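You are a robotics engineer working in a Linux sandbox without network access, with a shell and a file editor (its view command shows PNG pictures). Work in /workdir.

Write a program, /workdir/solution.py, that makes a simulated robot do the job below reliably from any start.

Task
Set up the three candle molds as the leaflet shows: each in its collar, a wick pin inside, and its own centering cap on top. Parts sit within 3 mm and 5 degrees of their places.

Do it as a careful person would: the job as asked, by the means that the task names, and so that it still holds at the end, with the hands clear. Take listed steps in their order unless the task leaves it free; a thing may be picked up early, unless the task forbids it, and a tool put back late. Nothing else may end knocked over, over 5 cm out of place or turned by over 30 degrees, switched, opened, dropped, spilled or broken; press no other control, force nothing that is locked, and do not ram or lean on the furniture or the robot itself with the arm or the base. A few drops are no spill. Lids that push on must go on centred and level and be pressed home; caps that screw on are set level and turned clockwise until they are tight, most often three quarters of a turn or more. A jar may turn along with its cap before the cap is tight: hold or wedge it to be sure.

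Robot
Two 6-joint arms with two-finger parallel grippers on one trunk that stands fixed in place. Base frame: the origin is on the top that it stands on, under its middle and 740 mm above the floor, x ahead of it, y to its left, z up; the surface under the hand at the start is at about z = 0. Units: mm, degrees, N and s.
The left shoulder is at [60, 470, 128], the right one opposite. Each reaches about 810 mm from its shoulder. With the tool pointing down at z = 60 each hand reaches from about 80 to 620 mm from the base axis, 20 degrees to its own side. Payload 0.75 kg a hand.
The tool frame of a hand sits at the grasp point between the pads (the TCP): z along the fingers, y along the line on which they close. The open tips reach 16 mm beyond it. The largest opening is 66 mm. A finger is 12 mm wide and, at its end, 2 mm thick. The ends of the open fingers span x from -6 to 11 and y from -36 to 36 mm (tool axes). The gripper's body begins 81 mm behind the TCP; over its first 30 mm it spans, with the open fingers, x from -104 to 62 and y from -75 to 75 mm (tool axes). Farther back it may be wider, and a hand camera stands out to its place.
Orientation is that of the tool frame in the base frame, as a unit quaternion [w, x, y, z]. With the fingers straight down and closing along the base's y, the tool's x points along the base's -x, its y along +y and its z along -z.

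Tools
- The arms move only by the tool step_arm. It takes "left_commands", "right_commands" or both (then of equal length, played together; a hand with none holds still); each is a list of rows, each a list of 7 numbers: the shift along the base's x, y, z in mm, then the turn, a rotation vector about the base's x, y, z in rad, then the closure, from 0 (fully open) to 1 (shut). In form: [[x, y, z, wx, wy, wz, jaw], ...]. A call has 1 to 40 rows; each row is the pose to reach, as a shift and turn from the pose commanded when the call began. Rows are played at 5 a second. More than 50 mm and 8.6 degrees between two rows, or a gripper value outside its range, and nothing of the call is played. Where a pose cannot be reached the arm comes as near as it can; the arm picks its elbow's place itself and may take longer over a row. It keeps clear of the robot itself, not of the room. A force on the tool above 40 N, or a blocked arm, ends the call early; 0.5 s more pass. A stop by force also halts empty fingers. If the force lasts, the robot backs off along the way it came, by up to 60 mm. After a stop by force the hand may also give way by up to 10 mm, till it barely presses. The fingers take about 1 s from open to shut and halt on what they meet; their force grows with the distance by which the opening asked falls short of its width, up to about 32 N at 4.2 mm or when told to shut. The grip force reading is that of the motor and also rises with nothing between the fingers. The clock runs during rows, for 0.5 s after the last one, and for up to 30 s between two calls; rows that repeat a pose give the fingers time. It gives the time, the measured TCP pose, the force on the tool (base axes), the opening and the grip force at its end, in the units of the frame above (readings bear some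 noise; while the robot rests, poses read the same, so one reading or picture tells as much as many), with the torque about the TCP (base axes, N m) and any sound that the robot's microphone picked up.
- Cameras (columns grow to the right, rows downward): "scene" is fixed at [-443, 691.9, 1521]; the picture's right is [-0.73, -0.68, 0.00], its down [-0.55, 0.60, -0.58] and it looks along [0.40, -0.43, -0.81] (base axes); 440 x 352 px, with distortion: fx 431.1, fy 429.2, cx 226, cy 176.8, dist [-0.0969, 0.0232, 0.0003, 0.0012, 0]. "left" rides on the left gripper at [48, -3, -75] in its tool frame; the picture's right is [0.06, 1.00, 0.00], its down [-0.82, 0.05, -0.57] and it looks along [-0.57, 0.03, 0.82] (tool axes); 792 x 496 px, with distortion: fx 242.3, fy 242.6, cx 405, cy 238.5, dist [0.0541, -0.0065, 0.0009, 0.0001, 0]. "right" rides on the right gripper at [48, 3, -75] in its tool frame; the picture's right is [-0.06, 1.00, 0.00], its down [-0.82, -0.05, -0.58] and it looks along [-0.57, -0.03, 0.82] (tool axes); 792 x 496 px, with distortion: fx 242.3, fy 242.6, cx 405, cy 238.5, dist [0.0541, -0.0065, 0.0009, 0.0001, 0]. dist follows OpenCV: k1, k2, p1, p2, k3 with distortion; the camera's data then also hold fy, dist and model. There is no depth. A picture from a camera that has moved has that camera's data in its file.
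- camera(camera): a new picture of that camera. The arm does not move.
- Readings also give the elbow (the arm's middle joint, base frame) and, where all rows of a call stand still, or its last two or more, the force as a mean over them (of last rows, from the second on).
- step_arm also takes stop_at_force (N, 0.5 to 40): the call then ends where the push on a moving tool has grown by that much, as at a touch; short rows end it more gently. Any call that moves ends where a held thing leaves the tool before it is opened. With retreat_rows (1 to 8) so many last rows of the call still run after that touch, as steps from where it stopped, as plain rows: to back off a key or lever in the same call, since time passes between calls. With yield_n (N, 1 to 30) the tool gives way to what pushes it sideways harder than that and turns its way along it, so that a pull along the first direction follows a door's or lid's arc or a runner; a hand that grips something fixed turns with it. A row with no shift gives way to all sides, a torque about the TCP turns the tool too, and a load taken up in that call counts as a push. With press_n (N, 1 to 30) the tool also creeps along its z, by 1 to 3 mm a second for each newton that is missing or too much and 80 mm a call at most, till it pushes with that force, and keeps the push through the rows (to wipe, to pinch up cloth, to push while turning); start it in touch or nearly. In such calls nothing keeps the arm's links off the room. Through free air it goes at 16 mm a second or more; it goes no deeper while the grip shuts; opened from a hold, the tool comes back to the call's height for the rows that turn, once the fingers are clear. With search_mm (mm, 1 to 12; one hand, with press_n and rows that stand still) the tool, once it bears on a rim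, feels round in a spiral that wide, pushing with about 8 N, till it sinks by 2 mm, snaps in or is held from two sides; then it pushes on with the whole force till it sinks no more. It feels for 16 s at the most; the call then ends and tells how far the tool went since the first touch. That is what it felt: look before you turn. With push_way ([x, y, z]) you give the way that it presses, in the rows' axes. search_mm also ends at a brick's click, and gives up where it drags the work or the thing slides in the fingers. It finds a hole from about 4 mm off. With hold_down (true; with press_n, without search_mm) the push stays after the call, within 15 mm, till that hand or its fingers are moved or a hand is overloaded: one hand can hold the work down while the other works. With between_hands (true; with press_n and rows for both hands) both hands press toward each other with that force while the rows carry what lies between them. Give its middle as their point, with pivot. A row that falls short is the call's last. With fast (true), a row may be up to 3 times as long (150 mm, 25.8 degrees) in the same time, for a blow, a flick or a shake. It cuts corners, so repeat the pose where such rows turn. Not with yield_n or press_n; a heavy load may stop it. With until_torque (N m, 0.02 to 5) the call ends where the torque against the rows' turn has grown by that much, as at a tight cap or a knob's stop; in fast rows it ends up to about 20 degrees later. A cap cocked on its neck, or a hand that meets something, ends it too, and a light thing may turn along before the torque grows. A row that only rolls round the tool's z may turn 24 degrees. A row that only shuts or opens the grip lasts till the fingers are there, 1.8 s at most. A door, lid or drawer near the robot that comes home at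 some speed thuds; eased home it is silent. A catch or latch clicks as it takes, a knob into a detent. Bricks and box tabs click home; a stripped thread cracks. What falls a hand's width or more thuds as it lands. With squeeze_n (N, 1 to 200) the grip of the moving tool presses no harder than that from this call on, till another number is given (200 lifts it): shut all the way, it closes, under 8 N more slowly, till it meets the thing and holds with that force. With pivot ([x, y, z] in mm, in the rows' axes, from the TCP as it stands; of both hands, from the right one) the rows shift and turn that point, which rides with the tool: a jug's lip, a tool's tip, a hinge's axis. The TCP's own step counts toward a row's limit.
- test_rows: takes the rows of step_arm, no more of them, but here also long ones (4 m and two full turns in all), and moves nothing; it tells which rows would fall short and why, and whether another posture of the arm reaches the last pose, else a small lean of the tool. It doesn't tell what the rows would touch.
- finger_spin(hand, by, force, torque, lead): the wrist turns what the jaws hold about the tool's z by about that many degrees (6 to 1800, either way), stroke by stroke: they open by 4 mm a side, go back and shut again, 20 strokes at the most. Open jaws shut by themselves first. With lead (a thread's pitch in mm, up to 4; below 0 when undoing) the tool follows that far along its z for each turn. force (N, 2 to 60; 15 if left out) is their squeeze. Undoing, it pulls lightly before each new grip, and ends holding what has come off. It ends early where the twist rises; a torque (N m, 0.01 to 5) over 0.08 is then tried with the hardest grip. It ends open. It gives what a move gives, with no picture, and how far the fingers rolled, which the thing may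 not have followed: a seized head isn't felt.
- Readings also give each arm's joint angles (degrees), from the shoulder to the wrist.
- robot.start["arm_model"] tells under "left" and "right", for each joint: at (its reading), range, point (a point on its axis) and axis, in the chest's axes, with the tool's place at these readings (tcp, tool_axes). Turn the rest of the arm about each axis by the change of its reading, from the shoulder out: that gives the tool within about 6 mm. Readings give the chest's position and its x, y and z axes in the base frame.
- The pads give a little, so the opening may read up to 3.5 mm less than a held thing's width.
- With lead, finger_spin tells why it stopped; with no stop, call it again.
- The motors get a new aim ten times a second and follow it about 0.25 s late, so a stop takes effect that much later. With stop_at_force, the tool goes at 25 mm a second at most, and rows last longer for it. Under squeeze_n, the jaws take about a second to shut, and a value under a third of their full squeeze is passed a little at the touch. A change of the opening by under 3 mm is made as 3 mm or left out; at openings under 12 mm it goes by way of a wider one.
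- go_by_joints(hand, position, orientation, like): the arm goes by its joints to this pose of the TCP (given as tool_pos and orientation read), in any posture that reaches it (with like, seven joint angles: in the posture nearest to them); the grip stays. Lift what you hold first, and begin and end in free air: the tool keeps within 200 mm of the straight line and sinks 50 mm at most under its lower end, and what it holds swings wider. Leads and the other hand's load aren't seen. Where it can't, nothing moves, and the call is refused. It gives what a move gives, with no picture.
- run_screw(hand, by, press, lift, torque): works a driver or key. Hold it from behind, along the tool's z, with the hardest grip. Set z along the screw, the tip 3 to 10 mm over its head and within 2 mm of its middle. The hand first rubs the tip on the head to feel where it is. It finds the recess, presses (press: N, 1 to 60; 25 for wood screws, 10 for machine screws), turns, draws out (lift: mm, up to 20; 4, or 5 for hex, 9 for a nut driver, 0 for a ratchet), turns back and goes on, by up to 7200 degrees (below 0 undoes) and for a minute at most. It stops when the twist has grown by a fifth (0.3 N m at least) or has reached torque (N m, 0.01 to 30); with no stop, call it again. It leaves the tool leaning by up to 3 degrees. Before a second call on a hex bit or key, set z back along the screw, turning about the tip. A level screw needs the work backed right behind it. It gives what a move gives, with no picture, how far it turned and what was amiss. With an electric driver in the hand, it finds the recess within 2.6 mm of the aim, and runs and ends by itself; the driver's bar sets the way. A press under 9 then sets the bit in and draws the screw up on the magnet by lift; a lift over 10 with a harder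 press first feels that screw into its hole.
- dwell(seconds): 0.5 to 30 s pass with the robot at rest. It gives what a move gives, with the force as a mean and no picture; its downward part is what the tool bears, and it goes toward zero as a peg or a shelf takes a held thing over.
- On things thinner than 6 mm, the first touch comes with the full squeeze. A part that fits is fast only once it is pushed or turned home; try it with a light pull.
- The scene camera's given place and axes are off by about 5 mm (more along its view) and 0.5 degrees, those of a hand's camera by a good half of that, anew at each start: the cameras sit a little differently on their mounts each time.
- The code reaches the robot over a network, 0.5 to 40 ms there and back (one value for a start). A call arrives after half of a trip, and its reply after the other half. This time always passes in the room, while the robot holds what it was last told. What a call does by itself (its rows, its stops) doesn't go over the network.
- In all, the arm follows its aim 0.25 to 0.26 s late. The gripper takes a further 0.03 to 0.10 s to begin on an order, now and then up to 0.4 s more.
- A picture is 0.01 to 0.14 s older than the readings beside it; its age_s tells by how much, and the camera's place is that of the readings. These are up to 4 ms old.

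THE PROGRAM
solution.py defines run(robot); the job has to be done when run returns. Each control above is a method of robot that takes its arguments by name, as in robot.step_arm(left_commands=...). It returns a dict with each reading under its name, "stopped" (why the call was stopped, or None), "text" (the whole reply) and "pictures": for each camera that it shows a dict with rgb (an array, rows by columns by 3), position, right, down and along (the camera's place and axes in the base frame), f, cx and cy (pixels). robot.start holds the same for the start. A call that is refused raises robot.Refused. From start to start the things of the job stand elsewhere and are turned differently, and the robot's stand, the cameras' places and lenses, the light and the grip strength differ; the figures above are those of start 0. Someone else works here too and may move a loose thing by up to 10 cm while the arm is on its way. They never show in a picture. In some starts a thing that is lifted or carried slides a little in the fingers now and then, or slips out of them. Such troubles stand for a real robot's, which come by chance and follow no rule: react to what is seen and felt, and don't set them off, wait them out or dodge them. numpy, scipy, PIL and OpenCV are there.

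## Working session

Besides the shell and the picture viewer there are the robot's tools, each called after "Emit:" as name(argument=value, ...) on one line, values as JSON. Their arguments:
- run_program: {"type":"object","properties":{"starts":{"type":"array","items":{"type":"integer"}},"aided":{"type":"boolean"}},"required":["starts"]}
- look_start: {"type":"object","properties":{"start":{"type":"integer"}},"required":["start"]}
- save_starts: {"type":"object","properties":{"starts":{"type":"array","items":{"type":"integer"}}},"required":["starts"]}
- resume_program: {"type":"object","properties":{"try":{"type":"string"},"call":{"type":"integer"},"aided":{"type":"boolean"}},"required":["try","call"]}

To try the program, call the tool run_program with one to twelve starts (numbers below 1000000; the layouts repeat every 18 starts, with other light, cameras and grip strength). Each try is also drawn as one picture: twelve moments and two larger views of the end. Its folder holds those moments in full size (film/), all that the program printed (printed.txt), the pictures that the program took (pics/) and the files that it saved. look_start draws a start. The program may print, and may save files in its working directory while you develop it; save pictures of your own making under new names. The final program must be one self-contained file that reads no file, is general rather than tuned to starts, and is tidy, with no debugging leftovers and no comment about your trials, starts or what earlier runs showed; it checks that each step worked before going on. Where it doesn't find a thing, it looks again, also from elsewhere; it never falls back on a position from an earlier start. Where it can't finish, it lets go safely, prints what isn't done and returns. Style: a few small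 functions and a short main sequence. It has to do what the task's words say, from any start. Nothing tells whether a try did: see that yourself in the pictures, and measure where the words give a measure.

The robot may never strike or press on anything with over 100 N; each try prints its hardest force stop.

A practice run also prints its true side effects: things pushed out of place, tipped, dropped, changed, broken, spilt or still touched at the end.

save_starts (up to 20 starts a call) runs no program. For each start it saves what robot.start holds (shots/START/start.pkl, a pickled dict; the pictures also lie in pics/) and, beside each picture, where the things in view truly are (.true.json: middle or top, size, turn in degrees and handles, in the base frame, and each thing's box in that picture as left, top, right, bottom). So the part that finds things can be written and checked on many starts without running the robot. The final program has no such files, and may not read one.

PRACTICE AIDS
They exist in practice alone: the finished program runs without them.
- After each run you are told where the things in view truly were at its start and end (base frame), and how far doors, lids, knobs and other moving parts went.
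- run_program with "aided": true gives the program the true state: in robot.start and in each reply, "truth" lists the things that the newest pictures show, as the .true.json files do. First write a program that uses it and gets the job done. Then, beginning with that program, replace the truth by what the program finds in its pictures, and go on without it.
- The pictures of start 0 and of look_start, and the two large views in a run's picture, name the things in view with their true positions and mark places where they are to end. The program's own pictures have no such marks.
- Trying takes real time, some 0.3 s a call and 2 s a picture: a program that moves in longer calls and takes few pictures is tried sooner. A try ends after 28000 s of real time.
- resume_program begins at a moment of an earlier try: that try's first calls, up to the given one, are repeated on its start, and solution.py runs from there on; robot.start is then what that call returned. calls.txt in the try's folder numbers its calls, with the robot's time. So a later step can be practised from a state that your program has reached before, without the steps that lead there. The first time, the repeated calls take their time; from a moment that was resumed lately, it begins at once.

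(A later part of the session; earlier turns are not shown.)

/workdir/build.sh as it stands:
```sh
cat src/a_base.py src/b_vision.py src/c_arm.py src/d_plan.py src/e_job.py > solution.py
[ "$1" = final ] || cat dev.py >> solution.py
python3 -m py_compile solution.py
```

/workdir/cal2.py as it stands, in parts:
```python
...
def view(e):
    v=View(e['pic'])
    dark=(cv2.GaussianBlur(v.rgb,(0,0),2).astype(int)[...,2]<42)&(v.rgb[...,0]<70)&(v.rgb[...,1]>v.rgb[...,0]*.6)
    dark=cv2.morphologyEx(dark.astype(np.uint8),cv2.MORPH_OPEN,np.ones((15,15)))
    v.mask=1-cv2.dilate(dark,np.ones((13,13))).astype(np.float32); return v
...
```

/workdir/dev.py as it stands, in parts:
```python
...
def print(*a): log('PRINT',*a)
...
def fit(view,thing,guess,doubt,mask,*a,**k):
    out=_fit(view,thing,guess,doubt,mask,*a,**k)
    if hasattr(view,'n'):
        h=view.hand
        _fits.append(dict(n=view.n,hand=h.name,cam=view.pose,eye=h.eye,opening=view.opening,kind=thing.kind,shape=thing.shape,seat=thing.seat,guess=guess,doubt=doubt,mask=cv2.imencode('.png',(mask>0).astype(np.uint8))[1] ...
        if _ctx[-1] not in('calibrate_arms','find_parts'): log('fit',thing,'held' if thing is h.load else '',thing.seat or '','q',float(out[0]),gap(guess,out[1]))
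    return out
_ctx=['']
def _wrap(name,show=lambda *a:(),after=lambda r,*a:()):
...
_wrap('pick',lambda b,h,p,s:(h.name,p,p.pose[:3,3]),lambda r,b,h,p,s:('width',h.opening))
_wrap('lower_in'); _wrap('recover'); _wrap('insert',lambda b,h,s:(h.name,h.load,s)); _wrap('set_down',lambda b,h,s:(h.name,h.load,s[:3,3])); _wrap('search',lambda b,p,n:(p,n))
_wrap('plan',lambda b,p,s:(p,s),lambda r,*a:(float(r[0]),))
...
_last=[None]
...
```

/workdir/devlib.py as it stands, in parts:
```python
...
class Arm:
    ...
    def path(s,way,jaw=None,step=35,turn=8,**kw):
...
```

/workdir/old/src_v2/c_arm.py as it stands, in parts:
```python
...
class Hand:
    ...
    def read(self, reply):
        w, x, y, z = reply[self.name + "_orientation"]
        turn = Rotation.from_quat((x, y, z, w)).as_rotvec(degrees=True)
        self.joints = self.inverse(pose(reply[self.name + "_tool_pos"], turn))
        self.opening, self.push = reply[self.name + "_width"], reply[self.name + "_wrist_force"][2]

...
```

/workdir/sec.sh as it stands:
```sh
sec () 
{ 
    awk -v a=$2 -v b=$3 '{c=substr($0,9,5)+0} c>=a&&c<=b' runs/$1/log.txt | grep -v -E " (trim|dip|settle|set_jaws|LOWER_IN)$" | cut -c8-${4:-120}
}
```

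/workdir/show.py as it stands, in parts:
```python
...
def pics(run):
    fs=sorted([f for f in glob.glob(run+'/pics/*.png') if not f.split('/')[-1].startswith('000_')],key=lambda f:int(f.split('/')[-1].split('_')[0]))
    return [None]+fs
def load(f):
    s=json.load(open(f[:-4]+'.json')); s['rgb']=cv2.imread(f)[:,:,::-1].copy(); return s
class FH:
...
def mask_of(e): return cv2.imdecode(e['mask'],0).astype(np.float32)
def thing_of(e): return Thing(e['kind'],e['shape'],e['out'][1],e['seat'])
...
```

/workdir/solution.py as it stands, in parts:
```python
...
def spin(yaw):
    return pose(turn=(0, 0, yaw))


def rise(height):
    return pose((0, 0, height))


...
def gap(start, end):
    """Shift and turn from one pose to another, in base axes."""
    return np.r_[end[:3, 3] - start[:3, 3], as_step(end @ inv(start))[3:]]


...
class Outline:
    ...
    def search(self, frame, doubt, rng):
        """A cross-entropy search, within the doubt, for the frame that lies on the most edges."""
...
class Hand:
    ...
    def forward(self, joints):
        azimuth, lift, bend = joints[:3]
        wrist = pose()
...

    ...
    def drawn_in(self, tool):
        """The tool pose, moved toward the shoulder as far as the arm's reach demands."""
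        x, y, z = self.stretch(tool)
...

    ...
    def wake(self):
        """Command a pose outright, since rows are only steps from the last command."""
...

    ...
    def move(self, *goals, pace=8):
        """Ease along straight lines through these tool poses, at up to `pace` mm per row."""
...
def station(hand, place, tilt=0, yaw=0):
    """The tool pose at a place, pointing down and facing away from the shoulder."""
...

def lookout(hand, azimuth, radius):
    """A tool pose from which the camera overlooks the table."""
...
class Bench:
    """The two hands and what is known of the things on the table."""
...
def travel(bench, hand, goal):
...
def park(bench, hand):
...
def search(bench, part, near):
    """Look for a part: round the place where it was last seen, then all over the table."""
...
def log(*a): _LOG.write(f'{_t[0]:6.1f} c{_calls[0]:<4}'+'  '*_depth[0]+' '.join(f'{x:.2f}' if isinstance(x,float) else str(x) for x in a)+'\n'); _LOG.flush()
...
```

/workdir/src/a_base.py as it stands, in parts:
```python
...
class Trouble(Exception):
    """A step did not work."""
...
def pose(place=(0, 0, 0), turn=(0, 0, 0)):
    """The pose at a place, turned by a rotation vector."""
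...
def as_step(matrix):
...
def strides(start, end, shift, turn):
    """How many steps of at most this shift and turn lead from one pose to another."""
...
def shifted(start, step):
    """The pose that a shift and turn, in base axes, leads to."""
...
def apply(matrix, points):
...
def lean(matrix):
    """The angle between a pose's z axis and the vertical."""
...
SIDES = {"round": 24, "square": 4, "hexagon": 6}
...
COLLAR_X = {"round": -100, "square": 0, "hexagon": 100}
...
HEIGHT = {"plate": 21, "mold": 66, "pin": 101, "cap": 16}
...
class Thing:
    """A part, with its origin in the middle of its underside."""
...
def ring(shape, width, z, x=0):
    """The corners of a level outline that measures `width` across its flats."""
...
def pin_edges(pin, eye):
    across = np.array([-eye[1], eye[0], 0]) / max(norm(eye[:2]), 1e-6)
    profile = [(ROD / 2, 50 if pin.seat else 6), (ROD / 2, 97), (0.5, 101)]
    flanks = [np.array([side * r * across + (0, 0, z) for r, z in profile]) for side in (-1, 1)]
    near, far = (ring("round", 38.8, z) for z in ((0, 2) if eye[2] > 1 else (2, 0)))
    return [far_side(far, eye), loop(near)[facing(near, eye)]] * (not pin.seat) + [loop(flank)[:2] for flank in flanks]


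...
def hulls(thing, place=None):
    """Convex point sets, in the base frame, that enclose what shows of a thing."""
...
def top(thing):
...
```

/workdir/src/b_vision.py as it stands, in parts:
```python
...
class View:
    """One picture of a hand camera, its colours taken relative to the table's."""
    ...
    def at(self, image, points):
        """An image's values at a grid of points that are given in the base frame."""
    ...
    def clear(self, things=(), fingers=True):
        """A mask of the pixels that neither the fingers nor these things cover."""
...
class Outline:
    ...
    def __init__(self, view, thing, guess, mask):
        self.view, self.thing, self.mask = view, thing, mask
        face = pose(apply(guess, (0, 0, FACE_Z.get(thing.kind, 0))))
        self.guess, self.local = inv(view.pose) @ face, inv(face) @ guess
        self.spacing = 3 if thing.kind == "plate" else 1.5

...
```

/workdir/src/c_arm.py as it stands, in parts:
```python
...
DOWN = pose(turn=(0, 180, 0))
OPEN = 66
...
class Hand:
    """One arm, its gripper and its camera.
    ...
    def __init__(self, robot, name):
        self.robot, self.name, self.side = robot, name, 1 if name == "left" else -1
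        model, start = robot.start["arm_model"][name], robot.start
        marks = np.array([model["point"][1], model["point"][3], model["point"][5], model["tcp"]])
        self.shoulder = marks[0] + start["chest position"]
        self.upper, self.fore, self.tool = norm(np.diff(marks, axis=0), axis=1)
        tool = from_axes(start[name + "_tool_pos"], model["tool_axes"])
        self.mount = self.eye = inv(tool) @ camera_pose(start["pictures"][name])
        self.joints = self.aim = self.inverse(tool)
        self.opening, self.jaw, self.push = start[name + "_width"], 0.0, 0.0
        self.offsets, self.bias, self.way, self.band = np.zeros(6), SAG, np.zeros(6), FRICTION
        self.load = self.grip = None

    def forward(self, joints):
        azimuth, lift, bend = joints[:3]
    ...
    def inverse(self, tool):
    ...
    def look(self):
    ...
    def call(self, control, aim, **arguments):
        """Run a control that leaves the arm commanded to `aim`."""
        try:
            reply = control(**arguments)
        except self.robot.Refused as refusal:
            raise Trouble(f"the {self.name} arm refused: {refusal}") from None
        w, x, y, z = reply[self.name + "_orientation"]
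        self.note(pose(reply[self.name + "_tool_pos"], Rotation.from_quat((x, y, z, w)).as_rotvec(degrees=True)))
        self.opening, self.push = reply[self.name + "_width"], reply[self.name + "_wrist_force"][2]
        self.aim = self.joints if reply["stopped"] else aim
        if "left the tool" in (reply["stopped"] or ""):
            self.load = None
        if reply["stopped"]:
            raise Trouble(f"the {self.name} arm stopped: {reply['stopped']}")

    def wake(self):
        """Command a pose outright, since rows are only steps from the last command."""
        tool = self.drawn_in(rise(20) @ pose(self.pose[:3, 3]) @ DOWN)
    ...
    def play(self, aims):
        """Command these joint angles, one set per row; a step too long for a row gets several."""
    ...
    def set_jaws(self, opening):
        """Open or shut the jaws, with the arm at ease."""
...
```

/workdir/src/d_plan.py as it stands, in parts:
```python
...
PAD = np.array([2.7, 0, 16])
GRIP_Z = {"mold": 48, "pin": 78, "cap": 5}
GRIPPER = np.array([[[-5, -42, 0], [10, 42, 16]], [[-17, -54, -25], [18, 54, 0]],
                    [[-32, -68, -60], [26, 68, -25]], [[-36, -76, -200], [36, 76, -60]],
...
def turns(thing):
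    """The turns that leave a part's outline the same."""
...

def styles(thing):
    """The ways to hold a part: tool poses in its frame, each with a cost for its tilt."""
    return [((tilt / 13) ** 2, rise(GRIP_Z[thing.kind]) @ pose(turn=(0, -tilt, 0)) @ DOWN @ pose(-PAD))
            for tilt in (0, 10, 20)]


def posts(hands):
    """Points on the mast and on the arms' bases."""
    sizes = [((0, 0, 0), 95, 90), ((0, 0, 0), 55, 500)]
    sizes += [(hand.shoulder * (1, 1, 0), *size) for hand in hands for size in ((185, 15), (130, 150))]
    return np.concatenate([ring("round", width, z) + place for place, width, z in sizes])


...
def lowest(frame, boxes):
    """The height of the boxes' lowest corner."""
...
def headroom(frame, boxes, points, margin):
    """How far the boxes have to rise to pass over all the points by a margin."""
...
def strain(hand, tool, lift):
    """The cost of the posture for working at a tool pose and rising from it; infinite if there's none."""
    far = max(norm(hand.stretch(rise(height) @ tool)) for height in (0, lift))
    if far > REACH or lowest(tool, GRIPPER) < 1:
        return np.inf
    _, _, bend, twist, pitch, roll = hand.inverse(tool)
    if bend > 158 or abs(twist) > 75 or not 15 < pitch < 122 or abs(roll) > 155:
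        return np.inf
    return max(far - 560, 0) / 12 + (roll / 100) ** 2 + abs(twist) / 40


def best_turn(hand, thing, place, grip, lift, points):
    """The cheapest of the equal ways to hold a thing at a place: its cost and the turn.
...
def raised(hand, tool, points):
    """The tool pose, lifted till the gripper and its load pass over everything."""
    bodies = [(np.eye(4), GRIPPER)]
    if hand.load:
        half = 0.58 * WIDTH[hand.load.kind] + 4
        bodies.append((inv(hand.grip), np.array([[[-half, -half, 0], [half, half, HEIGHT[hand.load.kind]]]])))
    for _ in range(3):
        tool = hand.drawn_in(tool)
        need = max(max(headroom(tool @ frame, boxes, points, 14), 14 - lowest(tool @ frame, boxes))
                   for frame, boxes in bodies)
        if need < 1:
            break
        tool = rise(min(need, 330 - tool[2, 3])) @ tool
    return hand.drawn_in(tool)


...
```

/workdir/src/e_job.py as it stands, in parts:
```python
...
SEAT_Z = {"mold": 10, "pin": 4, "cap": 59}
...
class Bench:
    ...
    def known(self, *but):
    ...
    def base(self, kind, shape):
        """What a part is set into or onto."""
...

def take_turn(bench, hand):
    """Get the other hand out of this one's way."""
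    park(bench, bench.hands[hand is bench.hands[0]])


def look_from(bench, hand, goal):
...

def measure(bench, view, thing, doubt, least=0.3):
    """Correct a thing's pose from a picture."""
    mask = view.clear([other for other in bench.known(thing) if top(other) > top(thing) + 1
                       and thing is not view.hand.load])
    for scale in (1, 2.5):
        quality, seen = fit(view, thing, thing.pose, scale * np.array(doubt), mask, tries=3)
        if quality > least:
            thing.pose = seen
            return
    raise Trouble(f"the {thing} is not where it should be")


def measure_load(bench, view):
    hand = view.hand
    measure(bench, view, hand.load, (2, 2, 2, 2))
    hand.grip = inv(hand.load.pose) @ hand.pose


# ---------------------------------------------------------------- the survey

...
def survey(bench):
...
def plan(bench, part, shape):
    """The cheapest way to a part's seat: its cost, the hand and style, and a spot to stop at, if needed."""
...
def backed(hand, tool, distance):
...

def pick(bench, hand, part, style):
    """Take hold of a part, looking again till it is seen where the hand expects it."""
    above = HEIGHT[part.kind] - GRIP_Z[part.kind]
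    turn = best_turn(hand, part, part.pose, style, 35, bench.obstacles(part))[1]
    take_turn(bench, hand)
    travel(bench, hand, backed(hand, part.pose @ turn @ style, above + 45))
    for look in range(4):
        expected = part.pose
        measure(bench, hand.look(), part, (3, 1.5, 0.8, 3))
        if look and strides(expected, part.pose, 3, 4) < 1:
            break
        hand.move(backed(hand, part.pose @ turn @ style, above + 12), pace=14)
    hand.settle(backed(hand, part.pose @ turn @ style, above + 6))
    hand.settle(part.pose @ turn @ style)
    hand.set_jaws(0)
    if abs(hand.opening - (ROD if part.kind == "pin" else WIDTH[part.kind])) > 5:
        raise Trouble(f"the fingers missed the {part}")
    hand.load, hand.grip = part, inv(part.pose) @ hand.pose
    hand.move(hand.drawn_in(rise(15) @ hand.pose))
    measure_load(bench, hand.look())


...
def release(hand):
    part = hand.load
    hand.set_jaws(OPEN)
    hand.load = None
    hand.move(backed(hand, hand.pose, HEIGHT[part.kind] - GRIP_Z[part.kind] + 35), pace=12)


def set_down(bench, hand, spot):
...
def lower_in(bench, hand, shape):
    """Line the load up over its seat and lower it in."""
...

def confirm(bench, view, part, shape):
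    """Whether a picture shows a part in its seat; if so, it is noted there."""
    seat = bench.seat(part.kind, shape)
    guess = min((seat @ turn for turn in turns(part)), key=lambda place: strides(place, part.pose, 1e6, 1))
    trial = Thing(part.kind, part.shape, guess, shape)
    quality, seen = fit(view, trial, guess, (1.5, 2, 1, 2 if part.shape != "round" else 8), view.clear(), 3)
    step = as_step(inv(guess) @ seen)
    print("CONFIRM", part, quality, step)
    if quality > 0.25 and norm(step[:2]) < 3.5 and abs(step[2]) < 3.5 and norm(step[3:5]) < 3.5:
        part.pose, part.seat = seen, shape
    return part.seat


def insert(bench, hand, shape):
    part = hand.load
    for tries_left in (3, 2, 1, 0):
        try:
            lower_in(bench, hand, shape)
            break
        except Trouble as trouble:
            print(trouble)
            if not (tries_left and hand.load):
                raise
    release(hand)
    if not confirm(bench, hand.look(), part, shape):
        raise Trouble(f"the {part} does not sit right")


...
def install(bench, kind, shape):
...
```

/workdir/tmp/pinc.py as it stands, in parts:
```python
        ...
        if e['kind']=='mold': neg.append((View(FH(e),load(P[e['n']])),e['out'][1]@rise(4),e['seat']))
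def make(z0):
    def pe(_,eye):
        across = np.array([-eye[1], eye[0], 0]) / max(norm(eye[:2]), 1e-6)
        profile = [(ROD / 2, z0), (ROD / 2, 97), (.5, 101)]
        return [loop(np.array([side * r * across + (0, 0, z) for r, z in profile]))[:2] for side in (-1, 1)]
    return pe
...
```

```bash
cd /workdir; python3 - <<'E'
s=open('tmp/pinc.py').read(); s=s[:s.index('def make')]+'''
def rod(view, place, z0, w, stat):
    eye = apply(inv(place), view.pose[:3, 3]); across = np.array([-eye[1], eye[0], 0]) / norm(eye[:2])
    grid = np.arange(-6, 6.1, .5)[:, None, None] * across + np.arange(z0, 96, 1.)[:, None] * (0, 0, 1)
    t = view.at(view.tints.astype(np.float32), apply(place, grid))
    k=int(w*2); l, c, r = t[:-2*k], t[k:-k], t[2*k:]
    return stat(np.minimum(norm(c-l,axis=2),norm(c-r,axis=2))*(((c-l)*(c-r)).sum(2)>0),axis=1).max()
for z0,w,stat in((65,3,np.median),(78,3,np.median),(78,3,np.mean),(78,2.5,np.median)):
    for name,S in(('pos',pos),('neg',neg)):
        q=[(rod(v,g,z0,w,stat),s[0]) for v,g,s in S]
        print(z0,w,name,' '.join(f'{a:.2f}{b}' for a,b in (sorted(q)[:8] if name=='pos' else sorted(q)[-8:])))
'''
open('tmp/pinc2.py','w').write(s)
E
python3 tmp/pinc2.py
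```

```text
65 3 pos 0.26r 0.27r 0.28r 0.29r 0.30r 0.30r 0.35r 0.36r
65 3 neg 0.25h 0.25h 0.26h 0.27h 0.28h 0.29h 0.34h 0.44h
78 3 pos 0.26r 0.28r 0.35r 0.36r 0.38r 0.45r 0.45r 0.47r
78 3 neg 0.26h 0.26h 0.26h 0.27h 0.29h 0.35h 0.41h 0.46h
78 3 pos 0.24r 0.26r 0.33r 0.34r 0.35r 0.41r 0.43r 0.44r
78 3 neg 0.26h 0.26h 0.27h 0.28h 0.33h 0.38h 0.41h 0.43h
78 2.5 pos 0.22r 0.27r 0.28r 0.30r 0.32r 0.33r 0.35r 0.36r
78 2.5 neg 0.25s 0.25h 0.25h 0.26h 0.27h 0.32h 0.35h 0.44h
```

```bash
cd /workdir; cat > tmp/exp_probe.py <<'E'

def experiment(robot):
    import re
    bench=Bench(robot)
    for hand in bench.hands:
        hand.wake(); hand.move(hand.drawn_in(rise(270 - hand.pose[2, 3]) @ hand.pose), pace=25)
    for hand in bench.hands: park(bench,hand)
    def probe(hand,tools):
        T0=hand.forward(hand.aim); 
        rows=[[*gap(T0,t)[:3].tolist(),*np.radians(gap(T0,t)[3:]).tolist(),0] for t in tools]
        try: r=robot.test_rows(**{hand.name+'_commands':rows})['text']
        except robot.Refused as e: return 'R '+str(e)
        return r
    k=0
    for hand in bench.hands[::-1]:
        for what,az in (('base',0),('base',-60),('base',-110),('base',40),('mast',0),('mast',45),('mast',90)):
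            travel(bench,hand,lookout(hand,az if what=='base' else -60,260))
            for z,tilt in ((21,0),(21,20),(64,0),(94,0)):
                out=[]
                for yaw in (-135,-90,-45,0,45,90,135):
                    rs=np.arange(260,69,-5.)
                    if what=='base': P=[hand.shoulder*(1,1,0)+apply(spin(az*hand.side),(r,0,z)) for r in rs]
                    else: P=[apply(spin(az*hand.side),(r,0,z)) for r in rs]
                    t=probe(hand,[station(hand,p,tilt,yaw) for p in P])
                    if k<3: log(t[:600]); k+=1
                    m=re.search(r'rows? (\d+)',t); 
                    out.append((f'{rs[min(int(m.group(1)),len(rs))-1]:.0f}' if m else '-')+('b' if 'body' in t else '' if not m else '?'))
                log(hand.name,what,az,'z',z,'tilt',tilt,*out)
        park(bench,hand)
E
sh build.sh; cat tmp/exp_probe.py >> solution.py
```

```text
(no output)
```

Emit:
run_program(starts=[45], aided=true)

```text
start 45: the program ran to its end; ended at 71 s after 414 calls; force stops 0; side effects: none; picture: runs/021_start45/film.png
truly, at the start (base frame, mm): pouring plate middle [247.0, -13.0, 11.0], turned 88.0 degrees; round mold middle [332.0, 190.0, 33.0], turned -117.0 degrees; wick pin middle [0.0, -217.0, 51.0], turned -154.0 degrees; round centering cap middle [-6.0, -329.0, 8.0], turned -96.0 degrees; square mold middle [294.0, 382.0, 33.0], turned -82.0 degrees; square centering cap middle [205.0, -476.0, 8.0], turned 162.0 degrees; hexagon mold middle [60.0, 306.0, 33.0], turned -127.0 degrees; wick pin middle [120.0, 162.0, 51.0], turned -130.0 degrees; hexagon centering cap middle [344.0, -339.0, 8.0], turned 99.0 degrees
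truly, at the end (base frame, mm): pouring plate middle [247.0, -13.0, 11.0], turned 88.0 degrees; round mold middle [332.0, 190.0, 33.0], turned -117.0 degrees; round centering cap middle [-6.0, -329.0, 8.0], turned -96.0 degrees; square mold middle [294.0, 382.0, 33.0], turned -82.0 degrees; wick pin middle [152.0, -10.0, 51.0], turned -5.0 degrees; square centering cap middle [205.0, -476.0, 8.0], turned 162.0 degrees; hexagon mold middle [60.0, 306.0, 33.0], turned -127.0 degrees; wick pin middle [120.0, 162.0, 51.0], turned -130.0 degrees; hexagon centering cap middle [344.0, -339.0, 8.0], turned 99.0 degrees
```

```bash
cd /workdir; cut -c13-420 runs/021_start45/log.txt | head -70
```

```text
right hand would fall short: row 20, 21, 22, 23, 24, 25, 26, 27, 28, 29, 30, 31, 32, 33, 34, 35, 36, 37, 38, 39 (row 20: the arm would meet the robot's body; short by 5.0 mm and 0.0 degrees; no clear posture reaches the last pose from here)
right hand would fall short: row 20, 21, 22, 23, 24, 25, 26, 27, 28, 29, 30, 31, 32, 33, 34, 35, 36, 37, 38, 39 (row 20: the arm would meet the robot's body; short by 7.0 mm and 0.0 degrees; no clear posture reaches the last pose from here)
right hand would fall short: row 19, 20, 21, 22, 23, 24, 25, 26, 27, 28, 29, 30, 31, 32, 33, 34, 35, 36, 37, 38, 39 (row 19: the arm would meet the robot's body; short by 3.0 mm and 0.0 degrees; no clear posture reaches the last pose from here)
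right base 0 z 21 tilt 0 165b 165b 170b 135b 165b 165b 165b
right base 0 z 21 tilt 20 150b 175b 185b 190b 180b 180b 150b
right base 0 z 64 tilt 0 150b 155b 155b 120b 150b 155b 155b
right base 0 z 94 tilt 0 130b 140b 140b 115b 135b 145b 135b
right base -60 z 21 tilt 0 155b 170b 170b 135b 155b 170b 170b
right base -60 z 21 tilt 20 140b 165b 185b 195b 175b 175b 155b
right base -60 z 64 tilt 0 140b 160b 155b 120b 140b 160b 155b
right base -60 z 94 tilt 0 125b 145b 140b 115b 130b 145b 135b
right base -110 z 21 tilt 0 170b 170b 165b 125b 170b 170b 165b
right base -110 z 21 tilt 20 150b 180b 185b 195b 190b 175b 145b
right base -110 z 64 tilt 0 155b 160b 150b 120b 155b 160b 155b
right base -110 z 94 tilt 0 140b 150b 140b 115b 145b 150b 135b
right base 40 z 21 tilt 0 170b 170b 165b 135b 175b 170b 165b
right base 40 z 21 tilt 20 155b 180b 185b 200b 190b 170b 145b
right base 40 z 64 tilt 0 155b 165b 150b 120b 155b 165b 150b
right base 40 z 94 tilt 0 140b 150b 140b 120b 145b 150b 135b
right mast 0 z 21 tilt 0 95b 80b 90b 100b 95b 115b 90b
right mast 0 z 21 tilt 20 110b 115b 100b 105b 85b - 80b
right mast 0 z 64 tilt 0 80b - 75b 85b 70b 100b 70b
right mast 0 z 94 tilt 0 - - - 70b - 90b -
right mast 45 z 21 tilt 0 85b 90b 100b 95b 120b 90b 100b
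right mast 45 z 21 tilt 20 115b 105b 100b 80b - 80b 100b
right mast 45 z 64 tilt 0 - 75b 85b 70b 105b 70b 85b
right mast 45 z 94 tilt 0 - - 70b - 95b - 70b
right mast 90 z 21 tilt 0 100b 100b 85b 130b 100b 105b 260?
right mast 90 z 21 tilt 20 110b 100b 70b 80b 90b 105b 260?
right mast 90 z 64 tilt 0 80b 90b 70b 125b 75b 90b 260?
right mast 90 z 94 tilt 0 - 85b 70b 125b 80b 85b 260?
left base 0 z 21 tilt 0 165b 165b 165b 135b 170b 165b 165b
left base 0 z 21 tilt 20 155b 180b 180b 190b 185b 175b 150b
left base 0 z 64 tilt 0 155b 155b 150b 120b 155b 155b 150b
left base 0 z 94 tilt 0 135b 145b 135b 115b 140b 140b 130b
left base -60 z 21 tilt 0 170b 170b 155b 135b 170b 170b 155b
left base -60 z 21 tilt 20 155b 175b 175b 195b 185b 165b 140b
left base -60 z 64 tilt 0 155b 160b 140b 120b 155b 160b 140b
left base -60 z 94 tilt 0 135b 145b 130b 115b 140b 140b 120b
left base -110 z 21 tilt 0 165b 170b 170b 125b 165b 170b 165b
left base -110 z 21 tilt 20 145b 175b 190b 195b 185b 175b 150b
left base -110 z 64 tilt 0 150b 160b 155b 115b 150b 160b 155b
left base -110 z 94 tilt 0 135b 150b 140b 115b 140b 150b 140b
left base 40 z 21 tilt 0 165b 175b 175b 135b 170b 175b 170b
left base 40 z 21 tilt 20 145b 175b 190b 200b 185b 180b 155b
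left base 40 z 64 tilt 0 155b 165b 160b 125b 155b 165b 160b
left base 40 z 94 tilt 0 135b 150b 145b 120b 140b 150b 140b
left mast 0 z 21 tilt 0 90b 115b 95b 100b 90b 80b 95b
left mast 0 z 21 tilt 20 80b - 85b 105b 100b 115b 110b
left mast 0 z 64 tilt 0 70b 100b 70b 85b 75b - 80b
left mast 0 z 94 tilt 0 - 90b - 70b - - -
left mast 45 z 21 tilt 0 100b 90b 120b 95b 100b 90b 85b
left mast 45 z 21 tilt 20 100b 80b 70b 80b 100b 105b 115b
left mast 45 z 64 tilt 0 85b 70b 105b 70b 85b 80b -
left mast 45 z 94 tilt 0 75b - 95b - 70b - -
left mast 90 z 21 tilt 0 260? 105b 100b 130b 85b 105b 100b
left mast 90 z 21 tilt 20 260? 105b 90b 80b 70b 100b 110b
left mast 90 z 64 tilt 0 260? 90b 80b 125b 70b 90b 80b
left mast 90 z 94 tilt 0 260? 85b 80b 125b 75b 85b -
END real 84.09
```

```bash
cd /workdir; . ./sec.sh; sec 020_start45 246 258 260 | sed 's/right hand out of reach, approached as far as the arm can//; s/the arm would meet the robot.s body//' | grep -E "!!|settled"; sec 020_start45 176 186 150
```

```text
c247   !! : row 4 (row 4: ; short by 3.0 mm and 0.0 degrees)
c249   !! : row 1 (row 1: ; short by 5.0 mm and 1.0 degrees)
c250   !! : row 1 (row 1: ; short by 4.0 mm and 1.0 degrees)
c251   !! : row 1 (row 1: ; short by 4.0 mm and 1.0 degrees)
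c251   settled [-5.1  1.6 10.1  0.   0.2 -0.4]
c252   !! : row 1 (row 1: ; short by 5.0 mm and 1.0 degrees)
c253   !! : row 1 (row 1: ; short by 9.0 mm and 1.0 degrees)
c254   !! : row 1 (row 1: ; short by 20.0 mm and 4.0 degrees)
c254   settled [-12.1   2.   27.6   0.2   2.2  -0.4]
c255   !! : row 1 (row 1: ; short by 21.0 mm and 2.0 degrees)
c176     [pic 45 right ] 
c176     fit pin held  q 0.61 [-0.1 -0.3  0.4 -0.7 -0.4  0. ]
c176     fit square mold  square q 0.46 [-1.  -1.4  1.6 -0.1  0.1  0.9]
c177     settled [-0.9  1.  -0.5  0.   0.6  0.2]
c178     . [1.  1.8 6.5 0.5 0.1 0.3] F 1.60 w 2.60
c179     !! stopped in row 6 (right hand): the held thing left the tool; the commanded pose is now the measured one
c179     TROUBLE the right arm stopped: stopped in row 6 (right hand): the held thing left the tool; the commanded pose is now the measured one
c179   PRINT the right arm stopped: stopped in row 6 (right hand): the held thing left the tool; the commanded pose is now the measured one
c179   TROUBLE the right arm stopped: stopped in row 6 (right hand): the held thing left the tool; the commanded pose is now the measured one
c179 PRINT the right arm stopped: stopped in row 6 (right hand): the held thing left the tool; the commanded pose is now the measured one
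c179 RECOVER
c182   [pic 46 right ] 
c182   fit pin  square q 0.28 [ 1.   0.3  0.4 -0.3  0.5 -0.5]
c182   PRINT CONFIRM pin 0.28 [ 0.8 -0.7  0.4  0.3  0.6 -0.5]
c182 PLAN pin hexagon
c182   -> 0.31 (0s)
c182 PRINT PLAN pin hexagon 0.31 left 0.00 None
c182 PICK left pin [121.2 166.    0. ]
c185   [pic 47 left ] 
c185   fit pin   q 0.73 [-0.2 -0.6  0.6  0.1  0.2  0.1]
```

```bash
cd /workdir; cat > tmp/base.py <<'E'
import sys; sys.path.insert(0,'.')
from show import *
R={'pin':[], 'cap':[]}
for run in sorted(glob.glob('runs/020_start*')):
    F=[e for e in pickle.load(open(run+'/fits.pkl','rb')) if e['ctx']!='truth']; P=pics(run); things=[]; plate=None
    for i,e in enumerate(F):
        if e['kind']=='plate' and e['ctx']=='lower_in': plate=e['out'][1]
        if e['ctx']=='insert' and e['seat']:
            if e['kind']!='mold':
                h=[x for x in F[:i] if x['ctx']=='lower_in' and x['held']][-1]; m=[x for x in F[:i] if x['ctx']=='lower_in' and not x['held']][-1]
                v=View(FH(h),load(P[h['n']])); mask=v.clear(things+[thing_of(h)])
                q,pl=fit(v,Thing('plate'),plate,(2.5,2,.6,1),mask,3)
                a=apply(pl,(COLLAR_X[e['seat']],0,76)); b=apply(m['out'][1],(0,0,66))
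                mold=Thing('mold',e['seat'],None,e['seat']); q2,c=fit(v,mold,pl@pose((COLLAR_X[e['seat']],0,10)),(.5,.5,.15,.5),mask_of(m),2); c=apply(c,(0,0,66))
                v2=View(FH(e),load(P[e['n']]))
                if e['kind']=='cap': t=apply(e['out'][1],(0,0,7))
                else: t=apply(fit(v2,mold,m['out'][1],(1.5,1.5,.4,1.5),v2.clear(),3)[1],(0,0,66))
                q3,pl2=fit(v2,Thing('plate'),pl,(2,2,.6,1),v2.clear(things+[thing_of(e)]),3); d=apply(pl2,(COLLAR_X[e['seat']],0,76))
                T=inv(h['cam']@inv(h['eye']))[:3,:3]
                R[e['kind']].append(np.r_[q,q3,T@(a-t),T@(b-t),T@(c-t),T@(d-t)])
            things.append(thing_of(e))
np.set_printoptions(precision=2,suppress=True,linewidth=150)
for k,r in R.items():
    r=np.array(r); print(k,len(r),'q,q after | plate | mold | both | plate after'); print(' mean',r.mean(0)); print(' sd  ',r.std(0)); print(' max ',abs(r).max(0)); print(' minq',r[:,:2].min(0))
E
python3 tmp/base.py
```

```text
pin 28 q,q after | plate | mold | both | plate after
 mean [ 0.69  0.71 -0.32 -0.08 -0.23 -0.16 -0.2  -0.27 -0.27 -0.17 -0.26 -0.37 -0.1  -0.16]
 sd   [0.06 0.05 0.6  0.56 0.65 0.57 0.75 0.59 0.49 0.55 0.61 0.5  0.42 0.78]
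 max  [0.8  0.82 1.84 1.52 1.59 1.24 2.61 1.42 1.17 1.55 1.5  1.53 0.99 1.92]
 minq [0.47 0.6 ]
cap 19 q,q after | plate | mold | both | plate after
 mean [ 0.67  0.67 -0.24 -0.23  0.23 -0.14 -0.2  -0.16 -0.09 -0.15  0.2  -0.19 -0.2   0.3 ]
 sd   [0.09 0.07 0.31 0.55 0.72 0.68 0.63 0.77 0.33 0.45 0.66 0.38 0.54 0.76]
 max  [0.8  0.8  0.69 1.46 1.54 2.69 2.21 2.19 0.74 0.99 1.34 1.01 1.27 2.21]
 minq [0.5  0.53]
```

```bash
cd /workdir; cp -r src old/src_v4; python3 - <<'E'
a=open('src/a_base.py').read()
a=a.replace("50 if pin.seat else 6","65 if pin.seat else 6")
open('src/a_base.py','w').write(a)
b=open('src/b_vision.py').read()
b=b.replace('self.spacing = 3 if thing.kind == "plate" else 1.5','self.spacing = 3 if thing.kind == "plate" else 0.8 if thing.kind == "pin" and thing.seat else 1.5')
open('src/b_vision.py','w').write(b)
c=open('src/c_arm.py').read()
c=c.replace('''            raise Trouble(f"the {self.name} arm stopped: {reply['stopped']}")
''','''            raise Trouble(f"the {self.name} arm stopped: {reply['stopped']}")
        if "out of reach" in reply["text"]:
            raise Trouble(f"the {self.name} arm could not get there")
''')
c=c.replace('''        self.load = self.grip = None
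''','''        self.load = self.grip = None
        self.failures = []
''')
open('src/c_arm.py','w').write(c)
d=open('src/d_plan.py').read()
i=d.index("def styles("); j=d.index("def posts(")
d=d[:i]+'''def topple(thing):
    """0 for a part that stands, 1 for one on its side, and 2 for one that is upside down."""
    return int(round(lean(thing.pose) / 90))


def styles(thing):
    """The ways to hold a part: tool poses in its frame, each with a cost for its tilt.

    A toppled part is held aslant, so that the hand can turn it up by a right angle.
    """
    if topple(thing):
        height, middle = MIDDLE_Z[thing.kind], 90 * topple(thing) - 45
        tilts = [(abs(change) / 10, side * (middle + change)) for side in (1, -1) for change in (0, -10, 10, 35)]
    else:
        height, tilts = GRIP_Z[thing.kind], [(0, 0), (0.6, 10), (2.4, 20), (2, -10), (4, -20)]
    return [(cost, rise(height) @ pose(turn=(0, -tilt, 0)) @ DOWN @ pose(-PAD)) for cost, tilt in tilts]


'''+d[j:]
d=d.replace('''GRIPPER = np.array([[[-5, -42, 0], [10, 42, 16]], ''','''MIDDLE_Z = {"mold": 42, "pin": 45, "cap": 8}
GRIPPER = np.array([[[-5, -42, 0], [10, 42, 16]], ''')
d=d.replace('''    _, _, bend, twist, pitch, roll = hand.inverse(tool)
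    if bend > 158 or abs(twist) > 75 or not 15 < pitch < 122 or abs(roll) > 155:
        return np.inf
    return max(far - 560, 0) / 12 + (roll / 100) ** 2 + abs(twist) / 40''','''    _, _, bend, twist, pitch, roll = hand.inverse(tool)
    if bend > 158 or abs(twist) > 75 or not 15 < pitch < 122 or abs(roll) > 155:
        return np.inf
    if headroom(tool, GRIPPER[3:4], ring("round", 204, 300) + hand.shoulder, 0) > 0:
        return np.inf
    failures = sum(strides(tool, failed, 30, 8) < 1 for failed in hand.failures)
    return max(far - 560, 0) / 12 + (roll / 100) ** 2 + abs(twist) / 40 + 5 * failures''')
d=d.replace("max(headroom(tool @ frame, boxes, points, 14), 14 - lowest(tool @ frame, boxes))","max(headroom(tool @ frame, boxes, points, 14) + 9, 17 - lowest(tool @ frame, boxes))")
open('src/d_plan.py','w').write(d)

e=open('src/e_job.py').read()
i=e.index("def measure(bench"); j=e.index("# ---------------------------------------------------------------- the survey")
e=e[:i]+'''def unhidden(bench, view, thing):
    """A mask of the pixels where nothing taller hides a thing."""
    return view.clear([other for other in bench.known(thing) if top(other) > top(thing) + 1])


def measure(bench, view, thing, doubt):
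    """Correct a thing's pose from a picture."""
    for scale, least in ((1, 0.35), (2.5, 0.35)):
        quality, seen = fit(view, thing, thing.pose, scale * np.array(doubt), unhidden(bench, view, thing), 3)
        if quality > least:
            thing.pose = seen
            return
    raise Trouble(f"the {thing} is not where it should be")


def measure_load(view):
    """Correct the grip from a picture; the load may have slid or swung between the fingers."""
    hand, part, mask = view.hand, view.hand.load, view.clear()
    best = fit(view, part, part.pose, (2, 2, 2, 2), mask, 3)
    if best[0] < 0.42:
        for x, z, swing in product((-14, -7, 0, 7, 14), (-8, 0, 8), (-20, -10, 0, 10, 20)):
            guess = hand.pose @ pose(PAD + (x, 0, z), (0, swing, 0)) @ pose(-PAD) @ inv(hand.grip)
            best = max(best, fit(view, part, guess, (3, 3, 4, 3), mask, 1), key=first)
    if best[0] < 0.3:
        raise Trouble(f"the {part} can't be made out between the fingers")
    part.pose = fit(view, part, best[1], (2, 2, 2, 2), mask)[1]
    hand.grip = inv(part.pose) @ hand.pose


def measure_seat(bench, view, kind, shape):
    """Correct the plate, and all that stands on it, from a picture, and give a seat's pose."""
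    before = bench.plate.pose
    measure(bench, view, bench.plate, (2.5, 2, 0.6, 1))
    for part in bench.parts:
        if part.seat:
            part.pose = bench.plate.pose @ inv(before) @ part.pose
    if kind != "mold":
        mold = bench.base(kind, shape)
        guess = nearest_turn(mold, bench.seat("mold", shape))
        mold.pose = fit(view, mold, guess, (0.5, 0.5, 0.15, 0.5), unhidden(bench, view, mold))[1]
    return bench.seat(kind, shape)


def nearest_turn(part, place):
    return min((place @ turn for turn in turns(part)), key=lambda turned: norm(gap(turned, part.pose)[3:]))


def confirm(bench, views, part, shape):
    """Whether most of the pictures show a part in its seat; if so, it is noted there."""
    votes = []
    for view in views:
        guess = nearest_turn(part, measure_seat(bench, view, part.kind, shape))
        doubt = (1.3, 1.5, 0.5, 1) if part.kind == "pin" else (1.5, 2, 1, 25 if part.shape == "round" else 2)
        quality, seen = fit(view, Thing(part.kind, part.shape, guess, shape), guess, doubt, view.clear(), 3)
        off = as_step(inv(guess) @ seen)
        print("CONFIRM", part, quality, off)
        if quality > (0.17 if part.kind == "pin" else 0.33) and max(norm(off[:2]), abs(off[2]), norm(off[3:5])) < 2.8:
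            votes.append(guess)
    if len(votes) > len(views) / 2:
        part.pose, part.seat = votes[-1], shape
    return part.seat


'''+e[j:]
e=e.replace("measure_load(bench, hand.look())","measure_load(hand.look())")
e=e.replace('''    measure_load(bench, view)
    measure(bench, view, bench.base(kind, shape), (2, 1.5, 0.4, 1.5))
    seat = bench.seat(kind, shape)
''','''    measure_load(view)
    seat = measure_seat(bench, view, kind, shape)
''')
i=e.rindex("def confirm("); j=e.index("def insert(")
e=e[:i]+e[j:]
e=e.replace("confirm(bench, hand.look(), part, shape)","confirm(bench, [hand.look()], part, shape)")
e=e.replace('''    above = HEIGHT[part.kind] - GRIP_Z[part.kind]
    turn = best''','''    above = overhang(part, style)
    turn = best''').replace('''def pick(''','''def overhang(part, grip):
    """How far a held part reaches back from the fingertips."""
    return PAD[2] - np.concatenate(hulls(part, inv(grip)))[:, 2].min()


def pick(''').replace("HEIGHT[part.kind] - GRIP_Z[part.kind] + 35","overhang(part, hand.grip) + 35")
e=e.replace('''    take_turn(bench, hand)
    travel(bench, hand, backed(hand, part.pose @ turn @ style, above + 45))''','''    hand.failures.append(part.pose @ turn @ style)
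    take_turn(bench, hand)
    travel(bench, hand, backed(hand, part.pose @ turn @ style, above + 45))''').replace('''    hand.move(hand.drawn_in(rise(15) @ hand.pose))
''','''    hand.failures.pop()
    hand.move(hand.drawn_in(rise(15) @ hand.pose))
''')
open('src/e_job.py','w').write(e)
d=open('dev.py').read()
d=d.replace("_wrap('lower_in');","_wrap('confirm'); _wrap('lower_in');").replace("if _ctx[-1] not in('calibrate_arms','find_parts'):","if _ctx[-1] not in('calibrate_arms','find_parts') and tuple(doubt)!=(3,3,4,3):")
open('dev.py','w').write(d)
E
cat > tmp/exp_drop.py <<'E'

_rng=np.random.default_rng(_K); _arm=[None]; _data=[]
_c2=Hand.call
def _c3(self,control,aim,**k):
    key=self.name+'_commands'
    if _arm[0] is not None and self.load and key in k:
        rows=k[key]
        if _arm[0]<len(rows):
            n=_arm[0]; _arm[0]=None
            rows=rows[:n]+[r[:6]+[max(0,1-(self.opening+9)/66)] for r in rows[n:n+2]]; k[key]=rows
            aim=self.inverse(shifted(self.forward(self.aim),np.r_[rows[-1][:3],np.degrees(rows[-1][3:6])]))
            _c2(self,control,aim,**k); self.load=None; raise Trouble('forced drop')
        _arm[0]-=len(rows)
    _c2(self,control,aim,**k)
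Hand.call=_c3
def experiment(robot):
    bench=Bench(robot); survey(bench); phase=_K%3
    for ki,kind in enumerate(SEAT_Z):
        for shape in SIDES:
            if ki<phase: install(bench,kind,shape); continue
            if ki>phase+(phase==1): break
            parts=[p for p in bench.parts if p.kind==kind and not p.seat and p.pose is not None and (kind=='pin' or p.shape==shape)]
            cost,hand,style,spot,part=min(((*plan(bench,p,shape),p) for p in parts),key=first)
            try:
                pick(bench,hand,part,style); _arm[0]=int(_rng.uniform(2,55 if spot is None else 28))
                if spot is None: lower_in(bench,hand,shape)
                else: set_down(bench,hand,spot); _arm[0]=None; continue
                hand.play([hand.aim]*60)
            except Trouble as t:
                if hand.load: hand.play([hand.aim]*0); _arm[0]=None; hand.set_jaws(OPEN); hand.load=None
            last=part.pose; part.pose=None; near=last[:3,3]
            hand.set_jaws(OPEN); hand.move(backed(hand,hand.pose,50),pace=12); shots=[]; tr={}
            for yaw in (0,60,-60):
                v=look_from(bench,hand,station(hand,near*(1,1,0)+(0,0,210),yaw=yaw))
                shots.append(dict(n=v.n,cam=v.pose,eye=hand.eye,opening=v.opening,truth=_last[0]))
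            _data.append(dict(part=(part.kind,part.shape),shape=shape,last=last,shots=shots,known=[(t.kind,t.shape,t.pose,t.seat) for t in bench.known()]))
            _pk.dump(_data,open('drops.pkl','wb'))
E
sh build.sh; cat tmp/exp_drop.py >> solution.py
```

```text
(no output)
```

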